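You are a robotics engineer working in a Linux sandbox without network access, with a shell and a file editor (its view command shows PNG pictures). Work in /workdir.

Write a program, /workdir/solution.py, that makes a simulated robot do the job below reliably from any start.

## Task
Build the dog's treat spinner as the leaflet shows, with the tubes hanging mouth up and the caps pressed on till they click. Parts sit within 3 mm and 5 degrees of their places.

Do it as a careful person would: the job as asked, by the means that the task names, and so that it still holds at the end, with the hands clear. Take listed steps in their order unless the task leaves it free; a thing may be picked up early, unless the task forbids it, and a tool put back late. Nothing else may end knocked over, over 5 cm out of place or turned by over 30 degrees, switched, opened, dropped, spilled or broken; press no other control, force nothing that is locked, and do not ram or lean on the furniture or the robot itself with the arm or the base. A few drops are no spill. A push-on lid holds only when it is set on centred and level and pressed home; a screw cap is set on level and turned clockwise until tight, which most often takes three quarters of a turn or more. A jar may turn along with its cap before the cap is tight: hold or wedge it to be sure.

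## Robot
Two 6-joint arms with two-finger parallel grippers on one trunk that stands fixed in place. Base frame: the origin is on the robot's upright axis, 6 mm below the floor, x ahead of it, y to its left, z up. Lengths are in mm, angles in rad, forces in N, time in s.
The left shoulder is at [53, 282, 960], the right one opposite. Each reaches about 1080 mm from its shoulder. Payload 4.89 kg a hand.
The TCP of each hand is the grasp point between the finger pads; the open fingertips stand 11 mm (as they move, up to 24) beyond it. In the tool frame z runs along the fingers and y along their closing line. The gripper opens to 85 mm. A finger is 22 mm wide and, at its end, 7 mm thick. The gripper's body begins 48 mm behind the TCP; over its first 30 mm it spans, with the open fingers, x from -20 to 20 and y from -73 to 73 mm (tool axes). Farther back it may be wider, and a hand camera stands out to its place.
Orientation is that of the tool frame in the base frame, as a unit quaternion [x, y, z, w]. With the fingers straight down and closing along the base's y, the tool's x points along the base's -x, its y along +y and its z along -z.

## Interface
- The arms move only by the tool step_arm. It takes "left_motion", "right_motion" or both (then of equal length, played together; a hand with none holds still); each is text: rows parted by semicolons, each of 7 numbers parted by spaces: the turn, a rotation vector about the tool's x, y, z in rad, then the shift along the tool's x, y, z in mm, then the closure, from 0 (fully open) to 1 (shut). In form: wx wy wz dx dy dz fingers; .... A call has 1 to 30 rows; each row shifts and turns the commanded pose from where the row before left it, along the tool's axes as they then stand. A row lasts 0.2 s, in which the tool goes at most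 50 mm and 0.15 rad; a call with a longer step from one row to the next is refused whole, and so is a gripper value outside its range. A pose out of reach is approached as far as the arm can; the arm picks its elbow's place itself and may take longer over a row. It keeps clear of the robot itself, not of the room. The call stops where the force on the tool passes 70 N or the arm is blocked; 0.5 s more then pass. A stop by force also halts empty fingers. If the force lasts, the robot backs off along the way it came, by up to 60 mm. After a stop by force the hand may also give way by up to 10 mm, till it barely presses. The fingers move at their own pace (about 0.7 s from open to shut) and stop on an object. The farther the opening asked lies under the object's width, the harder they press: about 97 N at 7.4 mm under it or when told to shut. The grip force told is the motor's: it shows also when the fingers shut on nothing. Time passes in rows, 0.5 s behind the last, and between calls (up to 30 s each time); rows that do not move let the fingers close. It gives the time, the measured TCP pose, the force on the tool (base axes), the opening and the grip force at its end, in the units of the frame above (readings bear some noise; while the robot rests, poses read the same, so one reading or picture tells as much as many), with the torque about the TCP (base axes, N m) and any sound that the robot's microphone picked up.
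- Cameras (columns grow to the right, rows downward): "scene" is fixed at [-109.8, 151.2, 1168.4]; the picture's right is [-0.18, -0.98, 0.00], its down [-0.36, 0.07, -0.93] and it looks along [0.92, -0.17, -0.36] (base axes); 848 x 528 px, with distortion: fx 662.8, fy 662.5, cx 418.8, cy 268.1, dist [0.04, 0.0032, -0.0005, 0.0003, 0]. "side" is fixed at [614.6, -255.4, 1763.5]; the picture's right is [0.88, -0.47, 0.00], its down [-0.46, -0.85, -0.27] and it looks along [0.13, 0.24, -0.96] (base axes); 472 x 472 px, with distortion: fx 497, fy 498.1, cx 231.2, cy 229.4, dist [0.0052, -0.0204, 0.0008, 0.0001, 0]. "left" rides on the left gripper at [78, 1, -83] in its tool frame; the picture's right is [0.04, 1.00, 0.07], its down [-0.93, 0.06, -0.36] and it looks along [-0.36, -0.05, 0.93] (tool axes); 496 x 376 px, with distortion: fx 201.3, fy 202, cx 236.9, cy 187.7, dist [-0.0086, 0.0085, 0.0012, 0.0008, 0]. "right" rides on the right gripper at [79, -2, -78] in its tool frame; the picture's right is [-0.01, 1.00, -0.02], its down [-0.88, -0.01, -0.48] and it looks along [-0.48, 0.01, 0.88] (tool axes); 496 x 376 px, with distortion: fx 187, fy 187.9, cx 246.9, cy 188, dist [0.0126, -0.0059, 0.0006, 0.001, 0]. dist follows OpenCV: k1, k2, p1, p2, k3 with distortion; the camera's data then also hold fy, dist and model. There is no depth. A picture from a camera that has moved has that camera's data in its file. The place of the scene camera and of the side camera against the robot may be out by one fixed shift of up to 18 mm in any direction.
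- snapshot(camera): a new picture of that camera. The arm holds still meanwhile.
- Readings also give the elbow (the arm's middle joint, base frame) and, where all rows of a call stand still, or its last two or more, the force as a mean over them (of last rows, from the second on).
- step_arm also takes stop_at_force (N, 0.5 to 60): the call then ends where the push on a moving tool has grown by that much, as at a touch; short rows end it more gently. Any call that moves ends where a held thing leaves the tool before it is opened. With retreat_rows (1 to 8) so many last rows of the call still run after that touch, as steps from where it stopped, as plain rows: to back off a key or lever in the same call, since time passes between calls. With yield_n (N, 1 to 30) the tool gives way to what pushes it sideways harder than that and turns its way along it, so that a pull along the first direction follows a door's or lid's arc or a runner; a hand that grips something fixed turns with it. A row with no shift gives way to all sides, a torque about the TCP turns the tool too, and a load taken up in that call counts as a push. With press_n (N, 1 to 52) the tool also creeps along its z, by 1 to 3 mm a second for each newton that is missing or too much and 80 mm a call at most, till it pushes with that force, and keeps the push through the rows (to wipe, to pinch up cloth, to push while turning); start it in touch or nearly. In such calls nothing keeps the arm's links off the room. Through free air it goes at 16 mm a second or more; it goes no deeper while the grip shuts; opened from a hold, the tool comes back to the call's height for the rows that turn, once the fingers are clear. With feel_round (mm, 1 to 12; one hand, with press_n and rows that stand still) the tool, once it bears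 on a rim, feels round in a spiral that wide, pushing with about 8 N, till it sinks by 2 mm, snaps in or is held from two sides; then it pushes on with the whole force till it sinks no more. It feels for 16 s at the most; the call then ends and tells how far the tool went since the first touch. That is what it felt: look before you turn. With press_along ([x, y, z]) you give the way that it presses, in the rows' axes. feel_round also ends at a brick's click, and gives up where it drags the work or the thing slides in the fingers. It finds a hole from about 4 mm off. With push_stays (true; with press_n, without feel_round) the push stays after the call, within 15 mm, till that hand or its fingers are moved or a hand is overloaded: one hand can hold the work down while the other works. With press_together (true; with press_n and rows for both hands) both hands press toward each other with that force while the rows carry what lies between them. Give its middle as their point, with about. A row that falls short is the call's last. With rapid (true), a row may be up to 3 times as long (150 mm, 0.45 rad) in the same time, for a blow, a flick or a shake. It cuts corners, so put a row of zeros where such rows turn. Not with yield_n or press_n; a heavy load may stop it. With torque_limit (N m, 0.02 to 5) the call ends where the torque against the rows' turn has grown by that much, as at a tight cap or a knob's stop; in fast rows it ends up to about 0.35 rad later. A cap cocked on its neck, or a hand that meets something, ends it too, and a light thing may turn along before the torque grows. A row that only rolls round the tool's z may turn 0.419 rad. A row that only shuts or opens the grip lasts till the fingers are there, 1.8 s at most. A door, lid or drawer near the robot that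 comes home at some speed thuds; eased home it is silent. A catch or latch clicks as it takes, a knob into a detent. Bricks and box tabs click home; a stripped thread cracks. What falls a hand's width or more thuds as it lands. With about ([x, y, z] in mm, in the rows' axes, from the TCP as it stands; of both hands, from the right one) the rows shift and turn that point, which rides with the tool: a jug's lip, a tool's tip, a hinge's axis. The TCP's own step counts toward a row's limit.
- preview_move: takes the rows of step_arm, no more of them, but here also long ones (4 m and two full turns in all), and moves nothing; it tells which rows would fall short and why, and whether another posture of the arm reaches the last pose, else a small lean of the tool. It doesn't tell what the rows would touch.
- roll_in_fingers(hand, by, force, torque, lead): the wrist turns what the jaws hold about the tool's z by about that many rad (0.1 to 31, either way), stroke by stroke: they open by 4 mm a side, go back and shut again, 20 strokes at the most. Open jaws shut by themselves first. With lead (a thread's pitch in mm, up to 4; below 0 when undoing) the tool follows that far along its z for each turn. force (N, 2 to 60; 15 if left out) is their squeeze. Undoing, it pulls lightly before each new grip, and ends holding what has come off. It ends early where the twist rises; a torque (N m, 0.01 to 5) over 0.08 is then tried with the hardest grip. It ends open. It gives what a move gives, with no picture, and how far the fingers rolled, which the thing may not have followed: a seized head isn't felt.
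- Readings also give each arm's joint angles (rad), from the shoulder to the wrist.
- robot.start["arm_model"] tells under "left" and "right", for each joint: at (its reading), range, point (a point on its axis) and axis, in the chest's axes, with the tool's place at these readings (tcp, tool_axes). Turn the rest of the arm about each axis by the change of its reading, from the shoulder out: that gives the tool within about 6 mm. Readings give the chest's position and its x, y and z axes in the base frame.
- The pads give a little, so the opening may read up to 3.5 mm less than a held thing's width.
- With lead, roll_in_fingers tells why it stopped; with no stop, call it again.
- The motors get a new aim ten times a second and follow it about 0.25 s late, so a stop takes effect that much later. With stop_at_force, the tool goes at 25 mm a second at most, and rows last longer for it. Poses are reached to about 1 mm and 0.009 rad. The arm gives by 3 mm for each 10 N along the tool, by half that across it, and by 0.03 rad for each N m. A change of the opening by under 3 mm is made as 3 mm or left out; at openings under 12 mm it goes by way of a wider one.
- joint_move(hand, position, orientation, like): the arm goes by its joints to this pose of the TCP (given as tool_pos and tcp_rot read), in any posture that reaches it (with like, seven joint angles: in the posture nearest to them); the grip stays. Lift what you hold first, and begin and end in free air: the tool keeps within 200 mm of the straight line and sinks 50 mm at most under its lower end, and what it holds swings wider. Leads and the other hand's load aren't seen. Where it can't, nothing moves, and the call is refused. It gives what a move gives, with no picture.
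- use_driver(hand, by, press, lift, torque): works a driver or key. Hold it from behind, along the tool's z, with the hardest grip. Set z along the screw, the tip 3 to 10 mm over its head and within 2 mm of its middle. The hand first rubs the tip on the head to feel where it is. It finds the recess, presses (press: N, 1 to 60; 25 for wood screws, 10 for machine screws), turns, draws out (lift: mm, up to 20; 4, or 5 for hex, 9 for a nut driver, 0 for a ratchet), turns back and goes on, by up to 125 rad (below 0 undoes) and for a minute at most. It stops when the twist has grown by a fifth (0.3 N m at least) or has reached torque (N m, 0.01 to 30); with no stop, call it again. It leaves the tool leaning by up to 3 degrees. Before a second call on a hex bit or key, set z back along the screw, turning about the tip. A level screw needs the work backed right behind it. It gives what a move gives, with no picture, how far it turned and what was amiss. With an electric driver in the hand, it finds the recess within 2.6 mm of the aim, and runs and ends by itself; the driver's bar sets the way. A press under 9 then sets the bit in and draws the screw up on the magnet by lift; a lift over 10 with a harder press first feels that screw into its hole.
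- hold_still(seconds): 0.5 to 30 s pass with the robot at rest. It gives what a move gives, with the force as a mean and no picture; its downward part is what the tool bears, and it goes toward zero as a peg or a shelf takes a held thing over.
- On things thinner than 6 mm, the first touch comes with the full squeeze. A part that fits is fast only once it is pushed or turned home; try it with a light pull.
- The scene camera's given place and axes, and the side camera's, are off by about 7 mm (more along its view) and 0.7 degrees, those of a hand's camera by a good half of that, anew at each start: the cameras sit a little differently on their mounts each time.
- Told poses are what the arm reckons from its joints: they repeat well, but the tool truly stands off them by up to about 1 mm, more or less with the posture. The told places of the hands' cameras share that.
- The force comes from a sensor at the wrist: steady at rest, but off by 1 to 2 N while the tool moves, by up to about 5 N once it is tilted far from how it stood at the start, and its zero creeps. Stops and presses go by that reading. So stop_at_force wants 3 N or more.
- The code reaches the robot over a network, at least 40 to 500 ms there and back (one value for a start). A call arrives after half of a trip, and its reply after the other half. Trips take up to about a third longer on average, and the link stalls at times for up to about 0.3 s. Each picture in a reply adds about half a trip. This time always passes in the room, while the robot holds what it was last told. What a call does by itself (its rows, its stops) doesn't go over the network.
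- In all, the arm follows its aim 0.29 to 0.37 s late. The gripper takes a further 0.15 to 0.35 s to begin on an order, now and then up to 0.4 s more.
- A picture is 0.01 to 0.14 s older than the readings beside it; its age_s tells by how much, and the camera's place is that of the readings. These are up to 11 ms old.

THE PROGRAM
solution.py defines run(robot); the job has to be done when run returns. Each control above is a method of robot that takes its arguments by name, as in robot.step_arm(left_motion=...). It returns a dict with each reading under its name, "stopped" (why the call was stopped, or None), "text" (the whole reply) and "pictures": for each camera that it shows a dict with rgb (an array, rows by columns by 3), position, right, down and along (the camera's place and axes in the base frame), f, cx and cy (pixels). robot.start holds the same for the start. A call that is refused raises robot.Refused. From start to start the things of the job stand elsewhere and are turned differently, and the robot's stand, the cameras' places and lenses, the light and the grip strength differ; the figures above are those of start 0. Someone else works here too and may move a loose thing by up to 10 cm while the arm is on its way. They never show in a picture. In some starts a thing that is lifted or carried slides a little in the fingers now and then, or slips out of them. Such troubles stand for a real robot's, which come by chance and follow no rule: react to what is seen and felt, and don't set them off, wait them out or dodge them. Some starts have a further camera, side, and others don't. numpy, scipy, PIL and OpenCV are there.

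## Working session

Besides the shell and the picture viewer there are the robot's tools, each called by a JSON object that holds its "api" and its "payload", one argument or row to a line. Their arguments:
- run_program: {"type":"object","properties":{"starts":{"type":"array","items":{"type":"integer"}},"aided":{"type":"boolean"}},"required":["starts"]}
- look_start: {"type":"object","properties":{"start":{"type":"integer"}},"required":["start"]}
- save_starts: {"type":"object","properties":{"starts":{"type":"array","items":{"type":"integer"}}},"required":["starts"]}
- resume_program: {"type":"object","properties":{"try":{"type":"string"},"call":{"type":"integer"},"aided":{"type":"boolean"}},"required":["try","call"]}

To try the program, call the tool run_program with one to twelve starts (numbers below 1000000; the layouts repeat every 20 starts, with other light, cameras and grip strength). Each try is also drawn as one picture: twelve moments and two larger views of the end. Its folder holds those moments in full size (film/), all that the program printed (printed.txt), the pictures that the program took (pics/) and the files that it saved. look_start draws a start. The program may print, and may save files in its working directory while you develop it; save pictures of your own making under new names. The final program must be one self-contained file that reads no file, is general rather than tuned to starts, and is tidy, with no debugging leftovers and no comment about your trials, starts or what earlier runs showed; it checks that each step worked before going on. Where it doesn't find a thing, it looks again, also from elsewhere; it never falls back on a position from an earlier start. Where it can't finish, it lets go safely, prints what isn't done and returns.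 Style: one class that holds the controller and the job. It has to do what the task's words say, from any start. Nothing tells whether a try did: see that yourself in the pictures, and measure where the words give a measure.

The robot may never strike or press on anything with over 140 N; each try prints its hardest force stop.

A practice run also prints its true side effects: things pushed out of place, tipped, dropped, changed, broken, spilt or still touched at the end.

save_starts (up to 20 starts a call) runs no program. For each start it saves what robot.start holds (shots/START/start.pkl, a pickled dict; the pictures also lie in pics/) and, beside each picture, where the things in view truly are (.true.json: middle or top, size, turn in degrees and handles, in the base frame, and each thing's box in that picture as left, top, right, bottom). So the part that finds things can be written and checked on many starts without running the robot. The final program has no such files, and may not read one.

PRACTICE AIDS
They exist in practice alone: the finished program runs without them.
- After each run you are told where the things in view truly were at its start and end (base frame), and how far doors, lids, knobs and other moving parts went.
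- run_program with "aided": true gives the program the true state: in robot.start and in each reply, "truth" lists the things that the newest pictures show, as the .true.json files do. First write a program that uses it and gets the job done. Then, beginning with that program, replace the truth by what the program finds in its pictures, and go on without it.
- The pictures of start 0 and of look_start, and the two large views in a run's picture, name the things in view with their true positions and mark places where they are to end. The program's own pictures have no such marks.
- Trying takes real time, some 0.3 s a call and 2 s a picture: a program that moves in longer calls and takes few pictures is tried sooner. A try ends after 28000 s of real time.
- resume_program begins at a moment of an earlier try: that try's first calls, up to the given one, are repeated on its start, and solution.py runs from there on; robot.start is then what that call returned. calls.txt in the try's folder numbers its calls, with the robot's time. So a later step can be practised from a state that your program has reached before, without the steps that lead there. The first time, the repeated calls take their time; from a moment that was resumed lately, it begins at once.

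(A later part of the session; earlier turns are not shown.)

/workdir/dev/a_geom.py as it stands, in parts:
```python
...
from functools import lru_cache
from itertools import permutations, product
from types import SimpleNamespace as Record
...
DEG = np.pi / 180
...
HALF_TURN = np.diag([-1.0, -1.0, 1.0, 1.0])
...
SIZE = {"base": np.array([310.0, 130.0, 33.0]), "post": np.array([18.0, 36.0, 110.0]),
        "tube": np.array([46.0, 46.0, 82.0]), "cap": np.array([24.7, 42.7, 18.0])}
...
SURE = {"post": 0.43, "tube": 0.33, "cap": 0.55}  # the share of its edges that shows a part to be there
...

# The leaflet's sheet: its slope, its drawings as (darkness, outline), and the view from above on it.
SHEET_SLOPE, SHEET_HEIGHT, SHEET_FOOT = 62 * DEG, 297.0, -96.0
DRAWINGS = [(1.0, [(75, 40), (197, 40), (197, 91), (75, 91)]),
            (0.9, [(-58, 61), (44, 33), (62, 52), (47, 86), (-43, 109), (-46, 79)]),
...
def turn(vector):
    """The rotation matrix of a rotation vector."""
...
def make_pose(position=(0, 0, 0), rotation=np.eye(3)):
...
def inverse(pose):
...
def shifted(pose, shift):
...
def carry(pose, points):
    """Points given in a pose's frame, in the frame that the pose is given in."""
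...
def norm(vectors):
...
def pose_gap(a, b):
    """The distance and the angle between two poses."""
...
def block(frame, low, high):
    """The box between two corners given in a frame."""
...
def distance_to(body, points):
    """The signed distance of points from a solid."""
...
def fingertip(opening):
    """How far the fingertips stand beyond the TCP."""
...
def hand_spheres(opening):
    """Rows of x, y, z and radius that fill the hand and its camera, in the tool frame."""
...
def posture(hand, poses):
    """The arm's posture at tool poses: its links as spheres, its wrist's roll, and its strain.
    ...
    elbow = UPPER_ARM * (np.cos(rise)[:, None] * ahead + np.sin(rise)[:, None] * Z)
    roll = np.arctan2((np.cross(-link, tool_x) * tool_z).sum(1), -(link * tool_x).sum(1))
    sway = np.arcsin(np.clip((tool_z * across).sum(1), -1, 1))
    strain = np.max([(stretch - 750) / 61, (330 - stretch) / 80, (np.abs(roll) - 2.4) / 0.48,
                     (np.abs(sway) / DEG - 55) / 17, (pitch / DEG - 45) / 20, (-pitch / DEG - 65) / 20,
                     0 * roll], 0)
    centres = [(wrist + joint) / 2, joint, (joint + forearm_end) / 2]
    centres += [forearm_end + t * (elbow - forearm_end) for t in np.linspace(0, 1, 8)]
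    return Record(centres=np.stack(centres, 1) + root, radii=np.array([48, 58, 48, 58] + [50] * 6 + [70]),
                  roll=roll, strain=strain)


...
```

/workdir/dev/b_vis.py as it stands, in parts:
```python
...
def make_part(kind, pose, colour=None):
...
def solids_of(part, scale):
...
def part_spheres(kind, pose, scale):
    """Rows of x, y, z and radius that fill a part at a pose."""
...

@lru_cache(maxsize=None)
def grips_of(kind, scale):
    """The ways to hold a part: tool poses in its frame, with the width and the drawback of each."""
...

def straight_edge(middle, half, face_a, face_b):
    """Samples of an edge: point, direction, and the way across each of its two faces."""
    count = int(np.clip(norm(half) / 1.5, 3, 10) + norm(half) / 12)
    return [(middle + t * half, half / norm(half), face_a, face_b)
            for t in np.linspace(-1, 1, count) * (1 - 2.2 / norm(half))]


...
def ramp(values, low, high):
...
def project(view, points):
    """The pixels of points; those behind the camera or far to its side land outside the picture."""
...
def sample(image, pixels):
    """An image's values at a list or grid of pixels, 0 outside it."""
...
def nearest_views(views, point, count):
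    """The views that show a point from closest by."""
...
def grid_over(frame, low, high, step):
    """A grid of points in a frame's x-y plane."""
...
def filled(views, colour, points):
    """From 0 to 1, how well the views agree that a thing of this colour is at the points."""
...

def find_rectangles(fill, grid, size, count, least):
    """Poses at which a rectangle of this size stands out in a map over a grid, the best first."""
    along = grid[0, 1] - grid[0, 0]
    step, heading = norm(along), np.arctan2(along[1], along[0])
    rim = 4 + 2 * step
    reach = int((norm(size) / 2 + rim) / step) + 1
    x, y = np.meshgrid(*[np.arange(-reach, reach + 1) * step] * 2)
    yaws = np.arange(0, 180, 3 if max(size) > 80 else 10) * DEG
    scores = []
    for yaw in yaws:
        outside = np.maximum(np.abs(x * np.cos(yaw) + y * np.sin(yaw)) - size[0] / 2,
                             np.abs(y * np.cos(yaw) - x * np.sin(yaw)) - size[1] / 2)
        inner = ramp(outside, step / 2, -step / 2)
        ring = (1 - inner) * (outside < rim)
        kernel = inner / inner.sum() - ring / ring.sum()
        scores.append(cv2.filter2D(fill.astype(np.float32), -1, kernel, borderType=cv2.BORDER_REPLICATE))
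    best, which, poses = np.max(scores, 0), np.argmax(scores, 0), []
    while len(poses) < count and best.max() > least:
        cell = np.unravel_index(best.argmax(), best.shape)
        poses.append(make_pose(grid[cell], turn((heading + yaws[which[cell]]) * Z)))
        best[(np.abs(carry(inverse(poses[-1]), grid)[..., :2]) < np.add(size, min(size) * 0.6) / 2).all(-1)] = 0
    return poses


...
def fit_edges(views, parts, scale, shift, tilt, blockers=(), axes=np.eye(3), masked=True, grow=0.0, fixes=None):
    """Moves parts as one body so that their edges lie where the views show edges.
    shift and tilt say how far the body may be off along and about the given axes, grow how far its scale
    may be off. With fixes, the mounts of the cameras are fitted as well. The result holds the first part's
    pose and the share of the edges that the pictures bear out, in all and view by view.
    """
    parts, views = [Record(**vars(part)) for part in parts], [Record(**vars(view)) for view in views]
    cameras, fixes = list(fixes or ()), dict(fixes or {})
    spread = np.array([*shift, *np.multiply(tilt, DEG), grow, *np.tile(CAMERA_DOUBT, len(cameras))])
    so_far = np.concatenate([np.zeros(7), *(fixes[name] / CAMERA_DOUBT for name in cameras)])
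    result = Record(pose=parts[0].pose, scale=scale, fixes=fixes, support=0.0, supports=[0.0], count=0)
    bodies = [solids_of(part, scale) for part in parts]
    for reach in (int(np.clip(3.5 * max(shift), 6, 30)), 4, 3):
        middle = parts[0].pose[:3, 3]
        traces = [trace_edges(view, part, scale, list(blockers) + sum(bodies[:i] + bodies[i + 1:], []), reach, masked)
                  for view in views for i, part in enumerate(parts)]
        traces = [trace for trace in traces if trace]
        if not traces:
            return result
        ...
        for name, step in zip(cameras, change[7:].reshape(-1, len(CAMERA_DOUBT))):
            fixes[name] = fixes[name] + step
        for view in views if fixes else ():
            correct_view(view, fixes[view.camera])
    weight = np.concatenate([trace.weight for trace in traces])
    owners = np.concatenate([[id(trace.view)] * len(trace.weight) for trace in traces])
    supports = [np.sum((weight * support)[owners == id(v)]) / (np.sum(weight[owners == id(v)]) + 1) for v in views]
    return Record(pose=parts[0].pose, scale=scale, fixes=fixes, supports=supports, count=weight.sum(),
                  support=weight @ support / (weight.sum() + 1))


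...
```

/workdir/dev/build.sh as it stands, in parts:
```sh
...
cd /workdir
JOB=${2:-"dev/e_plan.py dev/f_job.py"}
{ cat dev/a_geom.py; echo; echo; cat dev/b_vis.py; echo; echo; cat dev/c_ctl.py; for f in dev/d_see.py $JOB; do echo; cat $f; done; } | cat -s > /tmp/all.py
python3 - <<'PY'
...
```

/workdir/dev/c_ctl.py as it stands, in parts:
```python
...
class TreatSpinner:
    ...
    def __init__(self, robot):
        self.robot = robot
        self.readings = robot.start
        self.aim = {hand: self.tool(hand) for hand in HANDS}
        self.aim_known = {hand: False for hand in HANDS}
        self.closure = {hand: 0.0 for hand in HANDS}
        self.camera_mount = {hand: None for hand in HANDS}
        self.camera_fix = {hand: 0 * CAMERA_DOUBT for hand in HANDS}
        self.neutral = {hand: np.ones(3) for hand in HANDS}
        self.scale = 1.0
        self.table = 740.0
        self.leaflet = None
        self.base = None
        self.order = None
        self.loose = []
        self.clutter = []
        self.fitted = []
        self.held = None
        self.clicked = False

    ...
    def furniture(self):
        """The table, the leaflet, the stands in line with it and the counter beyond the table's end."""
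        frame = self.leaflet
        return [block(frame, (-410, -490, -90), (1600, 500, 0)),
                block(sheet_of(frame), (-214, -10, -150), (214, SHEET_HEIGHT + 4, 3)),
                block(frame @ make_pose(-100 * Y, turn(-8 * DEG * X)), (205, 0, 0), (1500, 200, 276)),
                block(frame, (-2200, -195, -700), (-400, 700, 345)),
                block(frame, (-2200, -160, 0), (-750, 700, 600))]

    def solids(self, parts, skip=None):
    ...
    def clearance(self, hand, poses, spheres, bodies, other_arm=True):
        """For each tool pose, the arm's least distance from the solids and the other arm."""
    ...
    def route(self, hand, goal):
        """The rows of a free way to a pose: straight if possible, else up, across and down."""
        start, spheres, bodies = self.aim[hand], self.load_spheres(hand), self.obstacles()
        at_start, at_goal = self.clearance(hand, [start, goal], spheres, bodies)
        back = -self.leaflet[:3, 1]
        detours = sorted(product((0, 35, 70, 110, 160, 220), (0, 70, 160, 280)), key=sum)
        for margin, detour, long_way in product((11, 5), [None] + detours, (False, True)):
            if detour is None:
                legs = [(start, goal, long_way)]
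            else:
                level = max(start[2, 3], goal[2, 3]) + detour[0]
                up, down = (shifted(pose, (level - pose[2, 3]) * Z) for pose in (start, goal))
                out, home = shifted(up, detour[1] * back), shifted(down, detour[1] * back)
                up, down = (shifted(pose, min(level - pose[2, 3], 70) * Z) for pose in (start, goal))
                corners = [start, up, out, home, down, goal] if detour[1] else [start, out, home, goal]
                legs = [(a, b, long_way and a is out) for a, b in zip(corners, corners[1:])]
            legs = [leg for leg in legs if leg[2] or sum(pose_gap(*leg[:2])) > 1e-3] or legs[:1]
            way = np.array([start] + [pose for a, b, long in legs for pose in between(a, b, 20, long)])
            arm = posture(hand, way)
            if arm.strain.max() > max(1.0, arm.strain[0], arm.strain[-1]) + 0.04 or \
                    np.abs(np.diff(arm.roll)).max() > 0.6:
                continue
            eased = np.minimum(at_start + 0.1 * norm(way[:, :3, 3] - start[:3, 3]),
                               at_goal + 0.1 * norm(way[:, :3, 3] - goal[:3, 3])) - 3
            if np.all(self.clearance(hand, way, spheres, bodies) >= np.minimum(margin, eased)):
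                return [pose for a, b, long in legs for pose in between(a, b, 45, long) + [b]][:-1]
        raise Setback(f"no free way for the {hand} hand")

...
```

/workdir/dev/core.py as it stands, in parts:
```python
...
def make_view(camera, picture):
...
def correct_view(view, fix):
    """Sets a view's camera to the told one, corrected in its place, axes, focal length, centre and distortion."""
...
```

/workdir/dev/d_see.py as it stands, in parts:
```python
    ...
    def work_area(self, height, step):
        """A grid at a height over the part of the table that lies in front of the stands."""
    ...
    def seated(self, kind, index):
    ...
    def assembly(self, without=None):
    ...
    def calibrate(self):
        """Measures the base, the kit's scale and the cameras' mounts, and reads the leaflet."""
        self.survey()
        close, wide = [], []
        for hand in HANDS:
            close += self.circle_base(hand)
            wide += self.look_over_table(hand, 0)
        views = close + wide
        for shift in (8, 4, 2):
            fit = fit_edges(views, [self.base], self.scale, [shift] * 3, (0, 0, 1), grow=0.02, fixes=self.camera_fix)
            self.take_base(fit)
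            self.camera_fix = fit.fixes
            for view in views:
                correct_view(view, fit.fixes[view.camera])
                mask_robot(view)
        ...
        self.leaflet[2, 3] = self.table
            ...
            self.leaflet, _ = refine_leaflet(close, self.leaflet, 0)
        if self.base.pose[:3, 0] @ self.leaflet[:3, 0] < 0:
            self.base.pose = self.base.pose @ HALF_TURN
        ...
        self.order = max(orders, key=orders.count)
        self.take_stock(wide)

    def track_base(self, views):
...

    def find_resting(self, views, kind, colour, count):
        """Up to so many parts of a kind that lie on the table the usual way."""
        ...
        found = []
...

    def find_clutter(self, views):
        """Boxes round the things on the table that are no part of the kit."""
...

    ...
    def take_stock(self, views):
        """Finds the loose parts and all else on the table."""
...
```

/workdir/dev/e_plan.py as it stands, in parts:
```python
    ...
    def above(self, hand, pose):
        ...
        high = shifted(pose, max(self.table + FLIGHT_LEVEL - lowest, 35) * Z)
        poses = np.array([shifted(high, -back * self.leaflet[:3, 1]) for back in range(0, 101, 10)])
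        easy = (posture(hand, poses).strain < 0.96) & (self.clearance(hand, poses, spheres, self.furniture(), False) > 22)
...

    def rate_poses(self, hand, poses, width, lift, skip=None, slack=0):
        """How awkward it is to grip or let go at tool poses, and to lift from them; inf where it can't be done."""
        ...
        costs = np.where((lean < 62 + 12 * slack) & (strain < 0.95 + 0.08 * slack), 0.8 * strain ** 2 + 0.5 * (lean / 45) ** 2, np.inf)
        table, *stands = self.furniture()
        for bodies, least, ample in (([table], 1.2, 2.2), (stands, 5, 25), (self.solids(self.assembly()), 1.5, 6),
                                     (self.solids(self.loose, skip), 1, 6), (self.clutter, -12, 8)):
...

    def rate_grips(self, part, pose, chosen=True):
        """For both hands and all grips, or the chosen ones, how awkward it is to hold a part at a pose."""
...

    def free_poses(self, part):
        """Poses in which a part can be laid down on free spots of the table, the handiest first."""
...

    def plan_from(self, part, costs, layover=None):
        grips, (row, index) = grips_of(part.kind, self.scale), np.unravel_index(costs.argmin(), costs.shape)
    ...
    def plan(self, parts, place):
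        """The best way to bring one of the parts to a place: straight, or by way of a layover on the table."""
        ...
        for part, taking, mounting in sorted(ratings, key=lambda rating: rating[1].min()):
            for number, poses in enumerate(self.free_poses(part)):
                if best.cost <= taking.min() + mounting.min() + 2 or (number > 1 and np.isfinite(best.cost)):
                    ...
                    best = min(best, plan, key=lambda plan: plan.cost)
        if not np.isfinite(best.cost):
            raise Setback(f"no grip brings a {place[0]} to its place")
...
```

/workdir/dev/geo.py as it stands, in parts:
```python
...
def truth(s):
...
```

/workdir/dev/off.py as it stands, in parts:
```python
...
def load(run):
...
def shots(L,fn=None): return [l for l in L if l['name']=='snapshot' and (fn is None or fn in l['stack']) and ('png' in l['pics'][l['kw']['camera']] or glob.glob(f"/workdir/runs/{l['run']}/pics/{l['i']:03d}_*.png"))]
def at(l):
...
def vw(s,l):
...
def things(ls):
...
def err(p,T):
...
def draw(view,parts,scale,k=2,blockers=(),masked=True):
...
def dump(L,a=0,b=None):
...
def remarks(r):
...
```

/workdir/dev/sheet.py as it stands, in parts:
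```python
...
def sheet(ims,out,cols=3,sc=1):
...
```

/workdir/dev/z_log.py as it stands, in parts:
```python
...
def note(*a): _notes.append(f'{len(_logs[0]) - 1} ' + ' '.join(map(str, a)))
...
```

View /tmp/s.png

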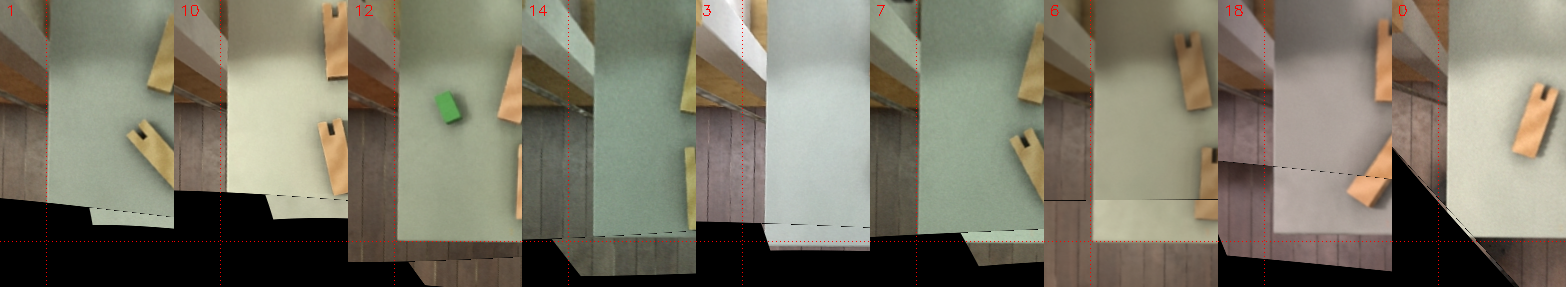

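```bash
cd /workdir/dev
python3 - <<'EOF'
import re
def sub(s,a,b):
    assert a in s,a
    return s.replace(a,b)
def cut(s,a,b,new):
    i=s.index(a);j=s.index(b,i) if b else len(s);return s[:i]+new+s[j:]
open('ed.py','w').write('''def sub(f,a,b):
    s=open(f).read();assert a in s,(f,a);open(f,'w').write(s.replace(a,b))
def cut(f,a,b,new):
    s=open(f).read();i=s.index(a);j=s.index(b,i+1) if b else len(s);open(f,'w').write(s[:i]+new+s[j:])
''')
EOF
python3 - <<'EOF'
from ed import *
sub('a_geom.py','[48, 58, 48, 58] + [50] * 6 + [70]','[48, 58, 48] + [58] * 7 + [70]')
cut('a_geom.py','REST = ','\n\n# The leaflet','''FACES = {"post": (-X, X, Y, -Y, Z, -Z), "tube": (Z, Y, -Y, -Z), "cap": (Z, X, -X, Y, -Y, -Z)}  # can lie uppermost''')
cut('b_vis.py','@lru_cache(maxsize=None)\ndef grips_of','def straight_edge','''def resting_pose(kind, face, spot, yaw, scale):
    """The pose of a part that rests on a spot with the given face uppermost."""
    along = X if face[2] else Z
    return make_pose(spot + np.abs(face) @ SIZE[kind] * scale * Z / 2, turn(yaw * Z) @ [along, np.cross(face, along), face])


@lru_cache(maxsize=None)
def grips_of(kind, scale):
    """The ways to hold a part: tool poses in its frame, with the width and the drawback of each."""
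    yaws = {"post": {0: 0, 90: 0.8}, "cap": {0: 0, 90: 0.3},
            "tube": {yaw: min(abs(yaw), 45) / 100 for yaw in range(-75, 91, 15)}}[kind]
    heights = {"post": {38: 0.1, 25: 0, 0: 0.4, -30: 0.8}, "tube": {22: 0, 0: 0.6, -16: 0.8}, "cap": {0: 0}}[kind]
    depths = (10,) if kind == "tube" else (6, 3, 0.5, -1.5)
    body, *pins = solids_of(make_part(kind, np.eye(4)), scale)
    poses, widths, costs = [], [], []
    for yaw in yaws:
        width = SIZE[kind][0 if yaw == 90 else 1] * scale
        spheres = hand_spheres(width + 1)
        for height, depth, angle, sign in product(heights, depths, range(0, 360, 10), (1, -1)):
            closing = sign * turn(yaw * DEG * Z) @ Y
            approach = turn(angle * DEG * closing) @ -Z
            pose = make_pose(height * scale * Z + (depth - fingertip(width)) * approach,
                             np.array([np.cross(closing, approach), closing, approach]).T)
            if all(np.all(distance_to(shape, carry(pose, spheres[:, :3])) > spheres[:, 3]) for shape in (body, *pins)):
                poses.append(pose)
                widths.append(width)
                costs.append(yaws[yaw] + heights[height] + 0.05 * (10 - depth))
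    return Record(poses=np.array(poses), widths=np.array(widths), costs=np.array(costs))


''')
sub('b_vis.py','    body, *pins = solids_of(make_part(kind, np.eye(4)), scale)\n','    bodies = solids_of(make_part(kind, np.eye(4)), scale)\n')
sub('b_vis.py','distance_to(shape, carry(pose, spheres[:, :3])) > spheres[:, 3]) for shape in (body, *pins))','distance_to(body, carry(pose, spheres[:, :3])) > spheres[:, 3]) for body in bodies)')
sub('b_vis.py','support=0.0, supports=[0.0], count=0)','support=0.0, supports=[0.0], count=0, evidence=0)')
sub('b_vis.py','support=weight @ support / (weight.sum() + 1))','support=weight @ support / (weight.sum() + 1), evidence=weight @ (support - 0.3))')
sub('c_ctl.py','        self.leaflet = None\n','        self.table_end = -330.0\n        self.leaflet = None\n')
sub('c_ctl.py','        self.held = None\n        self.clicked','        self.failed = []\n        self.held = None\n        self.clicked')
sub('c_ctl.py','block(frame, (-2200, -195, -700), (-400, 700, 345))','block(frame, (-2200, -210, -700), (self.table_end - 3, 700, 345))')
cut('c_ctl.py','''                level = max(start[2, 3], goal[2, 3]) + detour[0]''','            legs = [leg for','''                level = max(start[2, 3], goal[2, 3]) + detour[0]
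                out, home = (shifted(pose, (level - pose[2, 3]) * Z + detour[1] * back) for pose in (start, goal))
                legs = [(start, out, False), (out, home, long_way), (home, goal, False)]
''')
sub('c_ctl.py','sorted(product((0, 35, 70, 110, 160, 220), (0, 70, 160, 280)), key=sum)','sorted(product((0, 15, 35, 70, 110, 160, 220), (0, 50, 100, 170, 280)), key=sum)')
cut('e_plan.py','        poses = np.array([shifted(high, -back','    def rate_poses','''        backs = np.arange(0, 161, 10)
        poses = np.array([shifted(high, -back * self.leaflet[:3, 1]) for back in backs])
        costs = backs / 100 + 6 * ramp(posture(hand, poses).strain, 0.9, 1.3)
        costs += 8 * ramp(self.clearance(hand, poses, spheres, self.furniture(), False), 22, -22)
        halfway = (poses + shifted(pose, 45 * Z)) / 2
        costs += 2 * ramp(self.clearance(hand, halfway, spheres, self.solids(self.loose + self.assembly()), False), 6, -14)
        return poses[costs.argmin()]

''')
sub('e_plan.py','''        table, *stands = self.furniture()
''','''        for pose in self.failed:
            costs += 3 * ramp(norm((poses - pose)[:, :3, 3]) / 40 + norm((poses - pose)[:, :3, :3]).max(1), 1.2, 0)
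        table, *stands = self.furniture()
''')
cut('e_plan.py','    def free_poses','    def plan_from','''    def free_poses(self, part, faces):
        """For one free spot of the table after another, the handiest first, the poses of a part laid there."""
        spots = grid_over(self.leaflet, (-250, -390), (430, -150), 20).reshape(-1, 3)
        bodies = self.solids(self.loose + [self.base], part) + self.clutter
        room = np.min([distance_to(body, spots + 9 * Z) for body in bodies], 0)
        room -= self.scale * {"post": 58, "tube": 50, "cap": 25}[part.kind]
        costs = norm(spots[:, :2] - (600, 0.4 * part.pose[1, 3])) - 4 * np.minimum(room, 35)
        costs[room < 8] = np.inf
        while np.isfinite(costs.min()):
            spot = spots[costs.argmin()]
            costs[norm(spots - spot) < 75] = np.inf
            yield np.array([resting_pose(part.kind, face, spot, yaw * DEG, self.scale)
                            for face in faces for yaw in range(0, 360, 20)])

''')
cut('e_plan.py','            for number, poses in enumerate(self.free_poses(part)):','        if not np.isfinite(best.cost)','''            faces = FACES[part.kind][:2 if part.kind == "post" else -1]
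            faces = [face for face in faces if face @ part.pose[2, :3] > -0.5 and (face[2] > part.pose[2, 2] - 0.7 or part.kind == "post")]
            for number, poses in enumerate(self.free_poses(part, faces)):
                if best.cost <= taking.min() + mounting.min() + 2 or (number > 1 and best.cost < 10 * number - 10):
                    break
                for pose in poses:
                    there = self.rate_grips(part, pose, np.isfinite(taking) | np.isfinite(mounting))
                    onward = min((there + mounting).min(), 12 - 5 * pose[2, 2] + pose[0, 2])
                    best = min(best, self.plan_from(part, taking + there + onward + 1, pose), key=lambda plan: plan.cost)
''')
cut('d_see.py','    def find_resting','    def find_clutter','''    def find_table_end(self, views):
        """How far along the leaflet the table's left end lies."""
        strip, steps = grid_over(self.leaflet, (-450, -440), (-290, -240), 2), 0
        for view in views:
            pixels = project(view, strip)
            seen = ndimage.minimum_filter(sample(view.free, pixels), 5) > 0.9
            steps += (np.minimum(norm(np.gradient(sample(view.vivid, pixels), axis=1)), 0.15) * seen).sum(0)
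        return -450 + 2 * ndimage.uniform_filter1d(steps, 3).argmax()

    def find_resting(self, views, kind, colour, count):
        """Up to so many parts of a kind that rest on the table, on whichever face."""
        blockers, found = self.solids(self.loose + self.assembly()), []
        for face in FACES[kind][:1] + tuple(face for face in FACES[kind][2:] if face[2] or face.sum() < 0):
            size = np.abs(resting_pose(kind, face, 0, 0, 1)[:3, :3] @ SIZE[kind]) * self.scale
            grid = self.work_area(size[2] - (15 if kind == "tube" and not face[2] else 3), 3)
            fill = filled(views, colour, grid) * np.all([distance_to(body, grid) > 2 for body in blockers], 0)
            spins = (0,) if kind != "tube" else range(0, 180, 20) if face[2] else (-28, -10, 10, 28)
            for top in find_rectangles(fill, grid, size[:2], count + 6, 0.2):
                spot, heading = np.array([*top[:2, 3], self.table]), np.arctan2(top[1, 0], top[0, 0])
                for yaw, spin in product((0,) if face[2] else (0, np.pi), spins):
                    pose = resting_pose(kind, face, spot, heading + yaw, self.scale) @ make_pose(0, turn(spin * DEG * Z))
                    found.append(fit_edges(nearest_views(views, pose[:3, 3], 4), [make_part(kind, pose, colour)],
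                                           self.scale, (3, 3, 0), (0, 0, 6), blockers))
                    if found[-1].support < 0.5 * SURE[kind]:
                        break
        best = []
        for fit in sorted(found, key=lambda fit: -fit.evidence):
            if fit.support > SURE[kind] and all(pose_gap(fit.pose, other.pose)[0] > 20 for other in best):
                best.append(fit)
        return [make_part(kind, fit.pose, colour) for fit in sorted(best, key=lambda fit: -fit.support)[:count]]

''')
sub('d_see.py','        self.take_stock(wide)\n','        self.table_end = self.find_table_end(wide)\n        self.take_stock(wide)\n')
sub('d_see.py','if self.base.pose[:3, 0] @ self.leaflet[:3, 0] < 0:','if self.base.pose[:3, 0] @ self.leaflet[:3, 0] < 0:')
EOF
./build.sh none; cat > t12.py <<'EOF'
from off import *
FITS={};_fe=core.fit_edges
def fe(*a,**k):
    f=_fe(*a,**k);FITS[id(f.pose)]=f;return f
core.fit_edges=fe
def stock(r,n=0):
    L=load(r);S=shots(L,'look_over_table')[6*n:6*n+6] if n>=0 else shots(L,'look_over_table')[-6:]
    s=pickle.load(open(f'/tmp/{r}.pkl','rb')) if r<'009' else at(L[S[-1]['i']+1])
    V=[vw(s,l) for l in S];t=time.time();s.take_stock(V);T=things(S)
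    print(r,s.find_table_end(V),' '.join(f"{p.colour[0]}{FITS[id(p.pose)].support:.2f}/{p.pose[2,2]:.0f}/{norm(err(p,T)[:3]):.0f}" for p in s.loose),round(time.time()-t),flush=True)
    return s,V
if __name__=='__main__':
    for r in ['007_start1','007_start10','007_start14','007_start3','007_start7','008_start6','011_start18','011_start0']: stock(r)
    s,V=stock('011_start3',-1)
    t=time.time();P=[p for p in s.loose if p.colour=='yellow']
    for i in range(4):
        p=s.plan(P,('tube',0));print(p.hand,p.cost,p.layover,time.time()-t)
        if p.layover is None: break
        P[0].pose=p.layover
EOF
export OMP_NUM_THREADS=1; python3 t12.py
```

```text
1376 dev/core.py
007_start1 -384 r0.62/1/1 y0.64/1/0 b0.63/1/0 w0.85/0/1 w0.82/0/1 w0.82/0/1 w0.75/0/1 g0.87/1/1 g0.84/1/1 g0.82/1/1 g0.78/1/1 8
007_start10 -378 r0.60/1/1 y0.55/1/1 b0.66/1/1 w0.83/0/1 w0.74/0/198 w0.73/0/1 w0.73/0/1 g0.85/1/1 g0.84/1/1 g0.82/1/1 g0.78/1/1 7
007_start14 -346 r0.62/1/1 y0.59/1/0 b0.68/1/1 w0.81/0/1 w0.80/0/1 w0.79/0/1 w0.78/0/0 g0.86/1/1 g0.83/1/1 g0.83/1/1 g0.81/1/0 7
007_start3 -350 r0.48/1/0 y0.57/1/0 b0.56/1/1 w0.86/0/1 w0.85/0/1 w0.83/0/1 w0.81/0/1 g0.86/1/1 g0.79/1/1 g0.78/1/1 g0.77/1/1 7
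007_start7 -390 r0.55/1/1 y0.58/1/2 b0.63/1/1 w0.79/0/1 w0.78/0/1 w0.65/0/2 w0.64/0/3 g0.82/1/1 g0.81/1/1 g0.78/1/1 g0.77/1/1 7
008_start6 -388 r0.57/1/1 y0.58/1/1 b0.56/1/1 w0.77/0/1 w0.72/0/2 w0.61/0/2 w0.50/0/2 g0.81/1/1 g0.80/1/1 g0.77/1/1 g0.77/1/1 9
011_start18 -378 r0.50/1/1 y0.47/1/1 b0.54/1/1 w0.75/0/1 w0.75/0/0 w0.73/0/1 w0.71/0/1 g0.78/1/0 g0.77/1/1 g0.73/1/0 g0.71/1/1 8
011_start0 -378 r0.48/1/1 y0.53/1/1 b0.51/1/1 w0.84/0/1 w0.82/0/1 w0.78/0/1 w0.75/0/1 g0.87/1/1 g0.84/1/1 g0.82/1/1 g0.78/1/1 10
011_start3 -354 r0.50/1/1 b0.54/1/1 g0.84/1/1 g0.83/1/0 g0.80/1/1 g0.78/1/0 7Traceback (most recent call last):
  File "/workdir/dev/t12.py", line 17, in <module>
    p=s.plan(P,('tube',0));print(p.hand,p.cost,p.layover,time.time()-t)
  File "/workdir/dev/core.py", line 1171, in plan
    best = min((self.plan_from(part, taking + mounting) for part, taking, mounting in ratings),
               key=lambda plan: plan.cost)
ValueError: min() iterable argument is empty
```

```bash
cd /workdir/dev && cat > t10.py <<'EOF'
from t12 import *
s,V=stock('007_start10');ims=[draw(v,s.loose,s.scale,1) for v in V[:3]];p=s.loose[4];print(p.pose,FITS[id(p.pose)].count)
s,V=stock('011_start3',-1);ims+=[draw(v,s.loose,s.scale,1) for v in V[3:]]
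sheet(ims,'/tmp/s.png',3,1)
L=load('011_start3');print([t for t in things(shots(L)[-9:]) if t['name']=='treat tube'][:3]);i=[l['i'] for l in L[1:] if 'left the tool' in (l['reply'].get('stopped') or '')][0];dump(L,i-3,i+1)
EOF
python3 t10.py
```

```text
007_start10 -378 r0.60/1/1 y0.55/1/1 b0.66/1/1 w0.83/0/1 w0.74/0/198 w0.73/0/1 w0.73/0/1 g0.85/1/1 g0.84/1/1 g0.82/1/1 g0.78/1/1 7
[[  0.     1.    -0.05 857.05]
 [  0.    -0.05  -1.    46.86]
 [ -1.     0.     0.   756.26]
 [  0.     0.     0.     1.  ]] 7.0
011_start3 -354 r0.50/1/1 b0.54/1/1 g0.84/1/1 g0.83/1/0 g0.80/1/1 g0.78/1/0 7
[{'name': 'treat tube', 'centre': [981.0, -123.0, 769.0], 'size': [75.0, 45.0, 81.0], 'yaw': -1.0, 'tilt': 74, 'foot_top_z': [722.0, 816.0]}, {'name': 'treat tube', 'centre': [709.0, -274.0, 776.0], 'size': [75.0, 45.0, 81.0], 'yaw': 80.0, 'tilt': 0, 'foot_top_z': [736.0, 817.0]}, {'name': 'treat tube', 'centre': [846.0, -211.0, 776.0], 'size': [75.0, 45.0, 81.0], 'yaw': 151.0, 'tilt': 0, 'foot_top_z': [736.0, 817.0]}]
243 603 lower<pick l [ 732.6 -122.3  807.1] F [-0.7 -0.2  0.3] w 57.6 0 5.0  
244 606 move_fingers<pick l [ 731.  -122.   807.2] F [-0.2  0.1  1. ] w 43.7 35  
245 snapshot pick
246 610 rise<pick l [ 731.2 -122.   952.2] F [-0.7 -0.1 -0.4] w 31.7 0 stopped in row 11 (left hand): the held thing thud
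```

View /tmp/s.png

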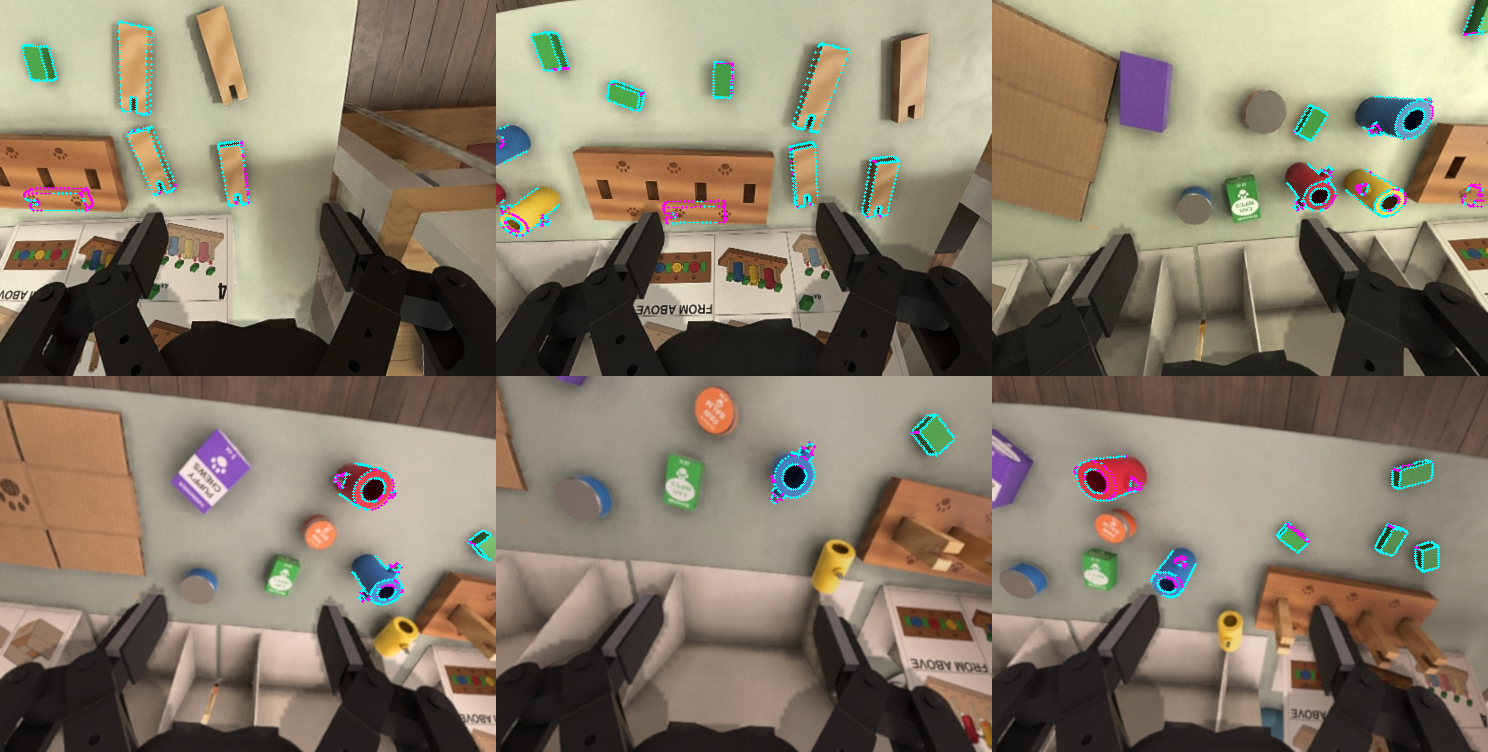

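```bash
cd /workdir/dev && cat > t10.py <<'EOF'
from off import *
import geo
for k in range(0,40):
    st=pickle.load(open(f'/workdir/shots/{k}/start.pkl','rb'));T=geo.truth(k);b=[t for t in T if t['name']=='spinner base'];P=[t for t in T if t['name']=='forked post']
    if not b: continue
    v=make_view('left',st['pictures']['left']);correct_view(v,np.zeros(10));im=cv2.GaussianBlur(v.rgb,(0,0),1);out=[]
    for G,ys in((b[:1],(-.42,-.2,.2,.42)),(P,(-.1,0,.1))):
        pts=np.vstack([carry(make_pose((*t['centre'][:2],t['foot_top_z'][1]),turn(t['yaw']*DEG*Z)),[(x*max(t['size']),y*sorted(t['size'])[1],0) for x in np.linspace(-.25,.25,15) for y in ys]) for t in G])
        c=sample(im,project(v,pts));c=c[(c[:,0]>c[:,2]*1.25)&(c[:,0]>.2)]
        if len(c)<20: break
        h=cv2.cvtColor(c[None],cv2.COLOR_RGB2HSV)[0];out+=[np.percentile(h[:,0],(15,50,85)).round(),np.median(h[:,1:],0)]
    else: print(k,*out)
EOF
python3 t10.py
```

```text
0 [20. 21. 22.] [0.57 0.59] [28. 29. 29.] [0.48 0.79]
1 [33. 34. 35.] [0.57 0.55] [42. 42. 43.] [0.44 0.71]
2 [24. 26. 28.] [0.51 0.53] [33. 33. 34.] [0.38 0.61]
3 [18. 21. 22.] [0.46 0.8 ] [27. 28. 29.] [0.38 0.92]
4 [28. 29. 31.] [0.56 0.63] [36. 36. 37.] [0.44 0.65]
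5 [33. 34. 38.] [0.65 0.53] [40. 40. 41.] [0.55 0.62]
6 [24. 25. 26.] [0.57 0.54] [32. 33. 33.] [0.46 0.63]
8 [21. 22. 24.] [0.63 0.7 ] [29. 29. 30.] [0.52 0.92]
9 [27. 27. 28.] [0.58 0.67] [33. 33. 35.] [0.47 0.85]
11 [32. 33. 35.] [0.58 0.58] [42. 43. 44.] [0.46 0.71]
13 [28. 29. 30.] [0.6  0.66] [34. 36. 36.] [0.47 0.7 ]
14 [42. 43. 44.] [0.57 0.62] [51. 53. 55.] [0.42 0.64]
15 [29. 30. 31.] [0.53 0.61] [37. 38. 38.] [0.4  0.82]
16 [28. 29. 30.] [0.74 0.54] [33. 34. 35.] [0.63 0.58]
17 [26. 27. 28.] [0.53 0.68] [34. 34. 35.] [0.43 0.77]
18 [21. 22. 23.] [0.59 0.81] [26. 26. 27.] [0.49 0.84]
19 [32. 32. 33.] [0.65 0.79] [38. 39. 41.] [0.52 0.9 ]
20 [33. 34. 34.] [0.63 0.77] [40. 41. 46.] [0.52 0.97]
21 [37. 37. 38.] [0.67 0.58] [46. 47. 48.] [0.5  0.76]
22 [23. 24. 25.] [0.58 0.7 ] [29. 30. 31.] [0.45 0.91]
23 [29. 30. 31.] [0.51 0.75] [35. 39. 45.] [0.38 0.86]
24 [30. 31. 32.] [0.5  0.66] [40. 41. 42.] [0.38 0.72]
25 [21. 23. 27.] [0.69 0.68] [27. 28. 28.] [0.6  0.78]
26 [31. 32. 33.] [0.57 0.76] [37. 37. 38.] [0.44 0.87]
27 [26. 26. 28.] [0.54 0.61] [35. 36. 37.] [0.44 0.79]
28 [18. 18. 19.] [0.55 0.7 ] [24. 24. 25.] [0.44 0.94]
29 [29. 30. 31.] [0.58 0.83] [36. 37. 42.] [0.47 0.97]
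31 [33. 34. 34.] [0.72 0.49] [39. 39. 41.] [0.59 0.56]
33 [25. 25. 28.] [0.73 0.69] [31. 32. 32.] [0.63 0.84]
34 [32. 33. 34.] [0.58 0.62] [40. 40. 41.] [0.47 0.77]
35 [42. 43. 45.] [0.49 0.68] [50. 53. 58.] [0.32 0.81]
36 [35. 36. 37.] [0.62 0.68] [42. 42. 43.] [0.49 0.79]
37 [28. 29. 29.] [0.63 0.6 ] [33. 34. 34.] [0.48 0.77]
38 [35. 36. 37.] [0.68 0.65] [42. 43. 43.] [0.51 0.79]
39 [25. 25. 27.] [0.61 0.65] [32. 33. 33.] [0.51 0.76]
```

```bash
cd /workdir/dev && python3 - <<'EOF'
from ed import *
sub('d_see.py','if fit.support > SURE[kind] and all(','if fit.support > SURE[kind] and fit.count > 30 and all(')
sub('b_vis.py','def find_rectangles(','''def silhouette(view, body):
    """The pixels that a solid covers."""
    corners = carry(body.pose, (body.half + 1) * list(product((-1, 1), repeat=3)))
    points = np.vstack([np.linspace(a, b, 7) for a, b in combinations(corners, 2)])
    points = points[carry(inverse(view.pose), points)[:, 2] > 10]
    mask = np.zeros(view.free.shape, np.uint8)
    if len(points):
        cv2.fillConvexPoly(mask, cv2.convexHull(np.rint(project(view, points)).astype(np.int32)), 1)
    return mask > 0


def unexplained(view, colour, parts, scale):
    """A view's map of a colour without the known parts. The posts' wood is yellower than the base's."""
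    shown = view.maps[colour].copy()
    for part in parts:
        covered = silhouette(view, solids_of(part, scale)[0])
        if part.kind == "base" and covered.any():
            red, green, _ = cv2.split(cv2.GaussianBlur(view.rgb, (0, 0), 1) + 0.01)
            tint = np.log(green / red)
            tint = (tint[covered] - np.median(tint[covered])) * (-1 if colour == "red" else 1)
            shown[covered] *= ramp(tint, 0.05, 0.1) if colour == "wood" else ramp(tint, 0.12, 0.24)
        elif part.colour in (colour, "wood"):
            shown[covered] = 0
    return shown


def vote(views, maps, points):
    """The share of the views in whose maps the points are marked."""
    marked = seen = 0
    for view, shown in zip(views, maps):
        pixels = project(view, points)
        weight = sample(view.free, pixels) * ramp(norm(points - view.pose[:3, 3]), 800, 300)
        marked, seen = marked + weight * sample(shown, pixels), seen + weight
    return marked / (seen + 0.5)


def find_rectangles(''')
sub('a_geom.py','import permutations','import combinations, permutations')
sub('d_see.py','    def find_clutter(','''    def find_spots(self, views, kind, colour):
        """The likeliest spots for a part that has gone astray."""
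        maps = [unexplained(view, colour, self.loose + self.assembly(), self.scale) for view in views]
        grid = self.work_area(0, 5) + np.arange(9, 150, 7)[:, None, None, None] * Z
        outside = distance_to(self.furniture()[1], grid) > 6
        votes = vote(views, maps, grid) ** 3 * outside
        width = {"post": 2.2, "tube": 3.0, "cap": 1.5}[kind]
        votes = ndimage.gaussian_filter(votes, (0.7, width, width)) - ndimage.uniform_filter(votes, (1, 27, 27))
        spots = []
        while len(spots) < 5 and votes.max() > 0.04:
            spots.append(grid[np.unravel_index(votes.argmax(), votes.shape)])
            note("   spot", spots[-1].round(), round(votes.max(), 2))
            votes[norm(grid - spots[-1]) < 55] = 0
        return spots

    def find_fallen(self, views, kind, colour, spot):
        """The best fit of a part near a spot, in whatever attitude."""
        known, random = self.loose + self.assembly(), np.random.default_rng(0)
        maps, blockers = [unexplained(view, colour, known, self.scale) for view in views], self.solids(known)
        spheres = part_spheres(kind, np.eye(4), self.scale)
        inside = np.vstack([spheres[:, :3] + 0.7 * spheres[:, 3:] * way for way in (X, -X, Y, -Y, Z, -Z)])

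        def fitted(pose, shift, tilt):
            return fit_edges(views, [make_part(kind, pose, colour)], self.scale, [shift] * 3, [tilt] * 3, blockers)

        poses = np.tile(make_pose(spot), (30, 1, 1))
        for width in (4, 2, 1, 0.5):
            tries = np.repeat(poses[:, None], 60, 1)
            tries[..., :3, 3] += random.normal(size=(30, 60, 3)) * 3 * width
            turns = Rotation.from_rotvec(random.normal(size=(1800, 3)) * 0.2 * width ** 1.5).as_matrix()
            tries[..., :3, :3] = turns.reshape(30, 60, 3, 3) @ tries[..., :3, :3]
            points = inside @ tries[..., :3, :3].swapaxes(-1, -2) + tries[..., None, :3, 3]
            scores = (vote(views, maps, points) ** 2 * (points[..., 2] > self.table)).mean(-1)
            poses = tries[np.arange(30), scores.argmax(1)]
        fits = [fitted(pose, 5, 10) for pose in poses]
        for count in (3, 1):
            fits = sorted(fits, key=lambda fit: -fit.evidence)[:count]
            fits += [fitted(fit.pose @ make_pose(0, turn(flip * X) @ turn(spin * DEG * Z)), 3, 7) for fit in fits
                     for flip in (0, np.pi) for spin in range(0, 180, 30)]
        return fitted(max(fits, key=lambda fit: fit.evidence).pose, 2, 4)

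    def find_clutter(''')
EOF
./build.sh none; cat > t13.py <<'EOF'
from off import *
def test(r,S,targets):
    s=at(S[-1]);V=[vw(s,l) for l in S]
    for t in targets(s):
        lo,fi=s.loose,s.fitted
        if isinstance(t,tuple): p=s.seated(*t);s.fitted=[f for f in fi if f!=t]
        else: p=t;s.loose=[q for q in lo if q is not p]
        t0=time.time();sp=s.find_spots(V,p.kind,p.colour);out=[]
        for x in sp[:2]:
            f=s.find_fallen(nearest_views(V,x,3),p.kind,p.colour,x);g=min(pose_gap(f.pose,p.pose),pose_gap(f.pose@HALF_TURN,p.pose),key=lambda g:g[1])
            out.append(f"[{norm(x-p.pose[:3,3]):.0f} -> {g[0]:.1f}mm {g[1]/DEG:.0f}deg {f.support:.2f} n{f.count:.0f}]")
        print(r,p.kind,p.colour,*out,round(time.time()-t0),flush=True);s.loose,s.fitted=lo,fi
core.note=lambda *a:0
if __name__=='__main__':
  if sys.argv[1]=='0':
    L=load('011_start3');test('3',shots(L,'look_over_table')[-6:]+shots(L)[-3:],lambda s:[make_part('tube',make_pose((981,-123,769)),'yellow')]+s.loose[:4]+[('post',1),('post',3)])
  else:
    L=load('011_start18');test('18',shots(L,'look_over_table')[-6:]+shots(L)[-3:],lambda s:s.loose[:6])
    L=load('011_start1');test('1',shots(L)[-3:],lambda s:[('tube',0),('tube',1),('cap',1)])
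EOF
export OMP_NUM_THREADS=1; python3 t13.py 0 > /tmp/a & python3 t13.py 1; wait; cat /tmp/a
```

```text
1453 dev/core.py
18 tube red [34 -> 1.5mm 2deg 0.53 n242] [22 -> 0.3mm 1deg 0.52 n316] 8
18 tube yellow [29 -> 1.6mm 4deg 0.46 n344] [29 -> 1.7mm 4deg 0.46 n344] 8
18 tube blue [359 -> 375.0mm 65deg 0.38 n339] [34 -> 0.6mm 1deg 0.54 n249] 8
18 post wood [435 -> 441.2mm 100deg 0.54 n23] [432 -> 436.6mm 103deg 0.39 n38] 4
18 post wood [510 -> 509.7mm 94deg 0.54 n23] [564 -> 566.2mm 99deg 0.39 n38] 4
18 cap green [1 -> 0.6mm 2deg 0.77 n192] [253 -> 259.7mm 52deg 0.55 n153] 5
1 tube red [229 -> 245.0mm 116deg 0.19 n213] [53 -> 6.1mm 49deg 0.44 n60] 5
1 tube yellow [253 -> 283.7mm 150deg 0.25 n205] [217 -> 224.0mm 110deg 0.46 n69] 6
1 cap green [233 -> 239.5mm 167deg 0.62 n34] [278 -> 283.5mm 91deg 0.59 n56] 2
3 tube yellow [22 -> 2.1mm 76deg 0.47 n372] [36 -> 2.1mm 76deg 0.47 n372] 8
3 tube red [18 -> 2.0mm 2deg 0.54 n249] [90 -> 97.4mm 6deg 0.36 n362] 7
3 tube blue [11 -> 1.1mm 1deg 0.56 n370] [46 -> 1.1mm 1deg 0.56 n370] 8
3 cap green [4 -> 1.1mm 3deg 0.82 n128] [546 -> 551.9mm 99deg 0.57 n203] 4
3 cap green [2 -> 0.1mm 1deg 0.84 n177] [496 -> 500.7mm 93deg 0.57 n203] 5
3 post wood [243 -> 253.7mm 111deg 0.27 n236] [451 -> 442.1mm 62deg 0.28 n287] 5
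3 post wood [98 -> 118.9mm 120deg 0.28 n297] [138 -> 127.9mm 128deg 0.26 n294] 5
```

```bash
cd /workdir/dev && cat > t10.py <<'EOF'
from off import *
ims=[]
for r in ('011_start0','011_start1'):
    L=load(r)
    S=[l for l in shots(L,'pick') if 4<=len(at(l).fitted)<6]
    for l in S[:2]+S[4:6]:
        s=at(L[l['i']+1]);v=vw(s,l);p=s.held.part if s.held else min(s.loose,key=lambda p:norm((p.pose-v.tool)[:2,3]))
        c=project(v,p.pose[:3,3][None]+15*Z)[0]*3;ims.append(cv2.getRectSubPix(draw(v,[p],s.scale,3,masked=False),(380,450),tuple(map(float,c))))
sheet(ims,'/tmp/s.png',4,1)
EOF
python3 t10.py
```

```text
(no output)
```

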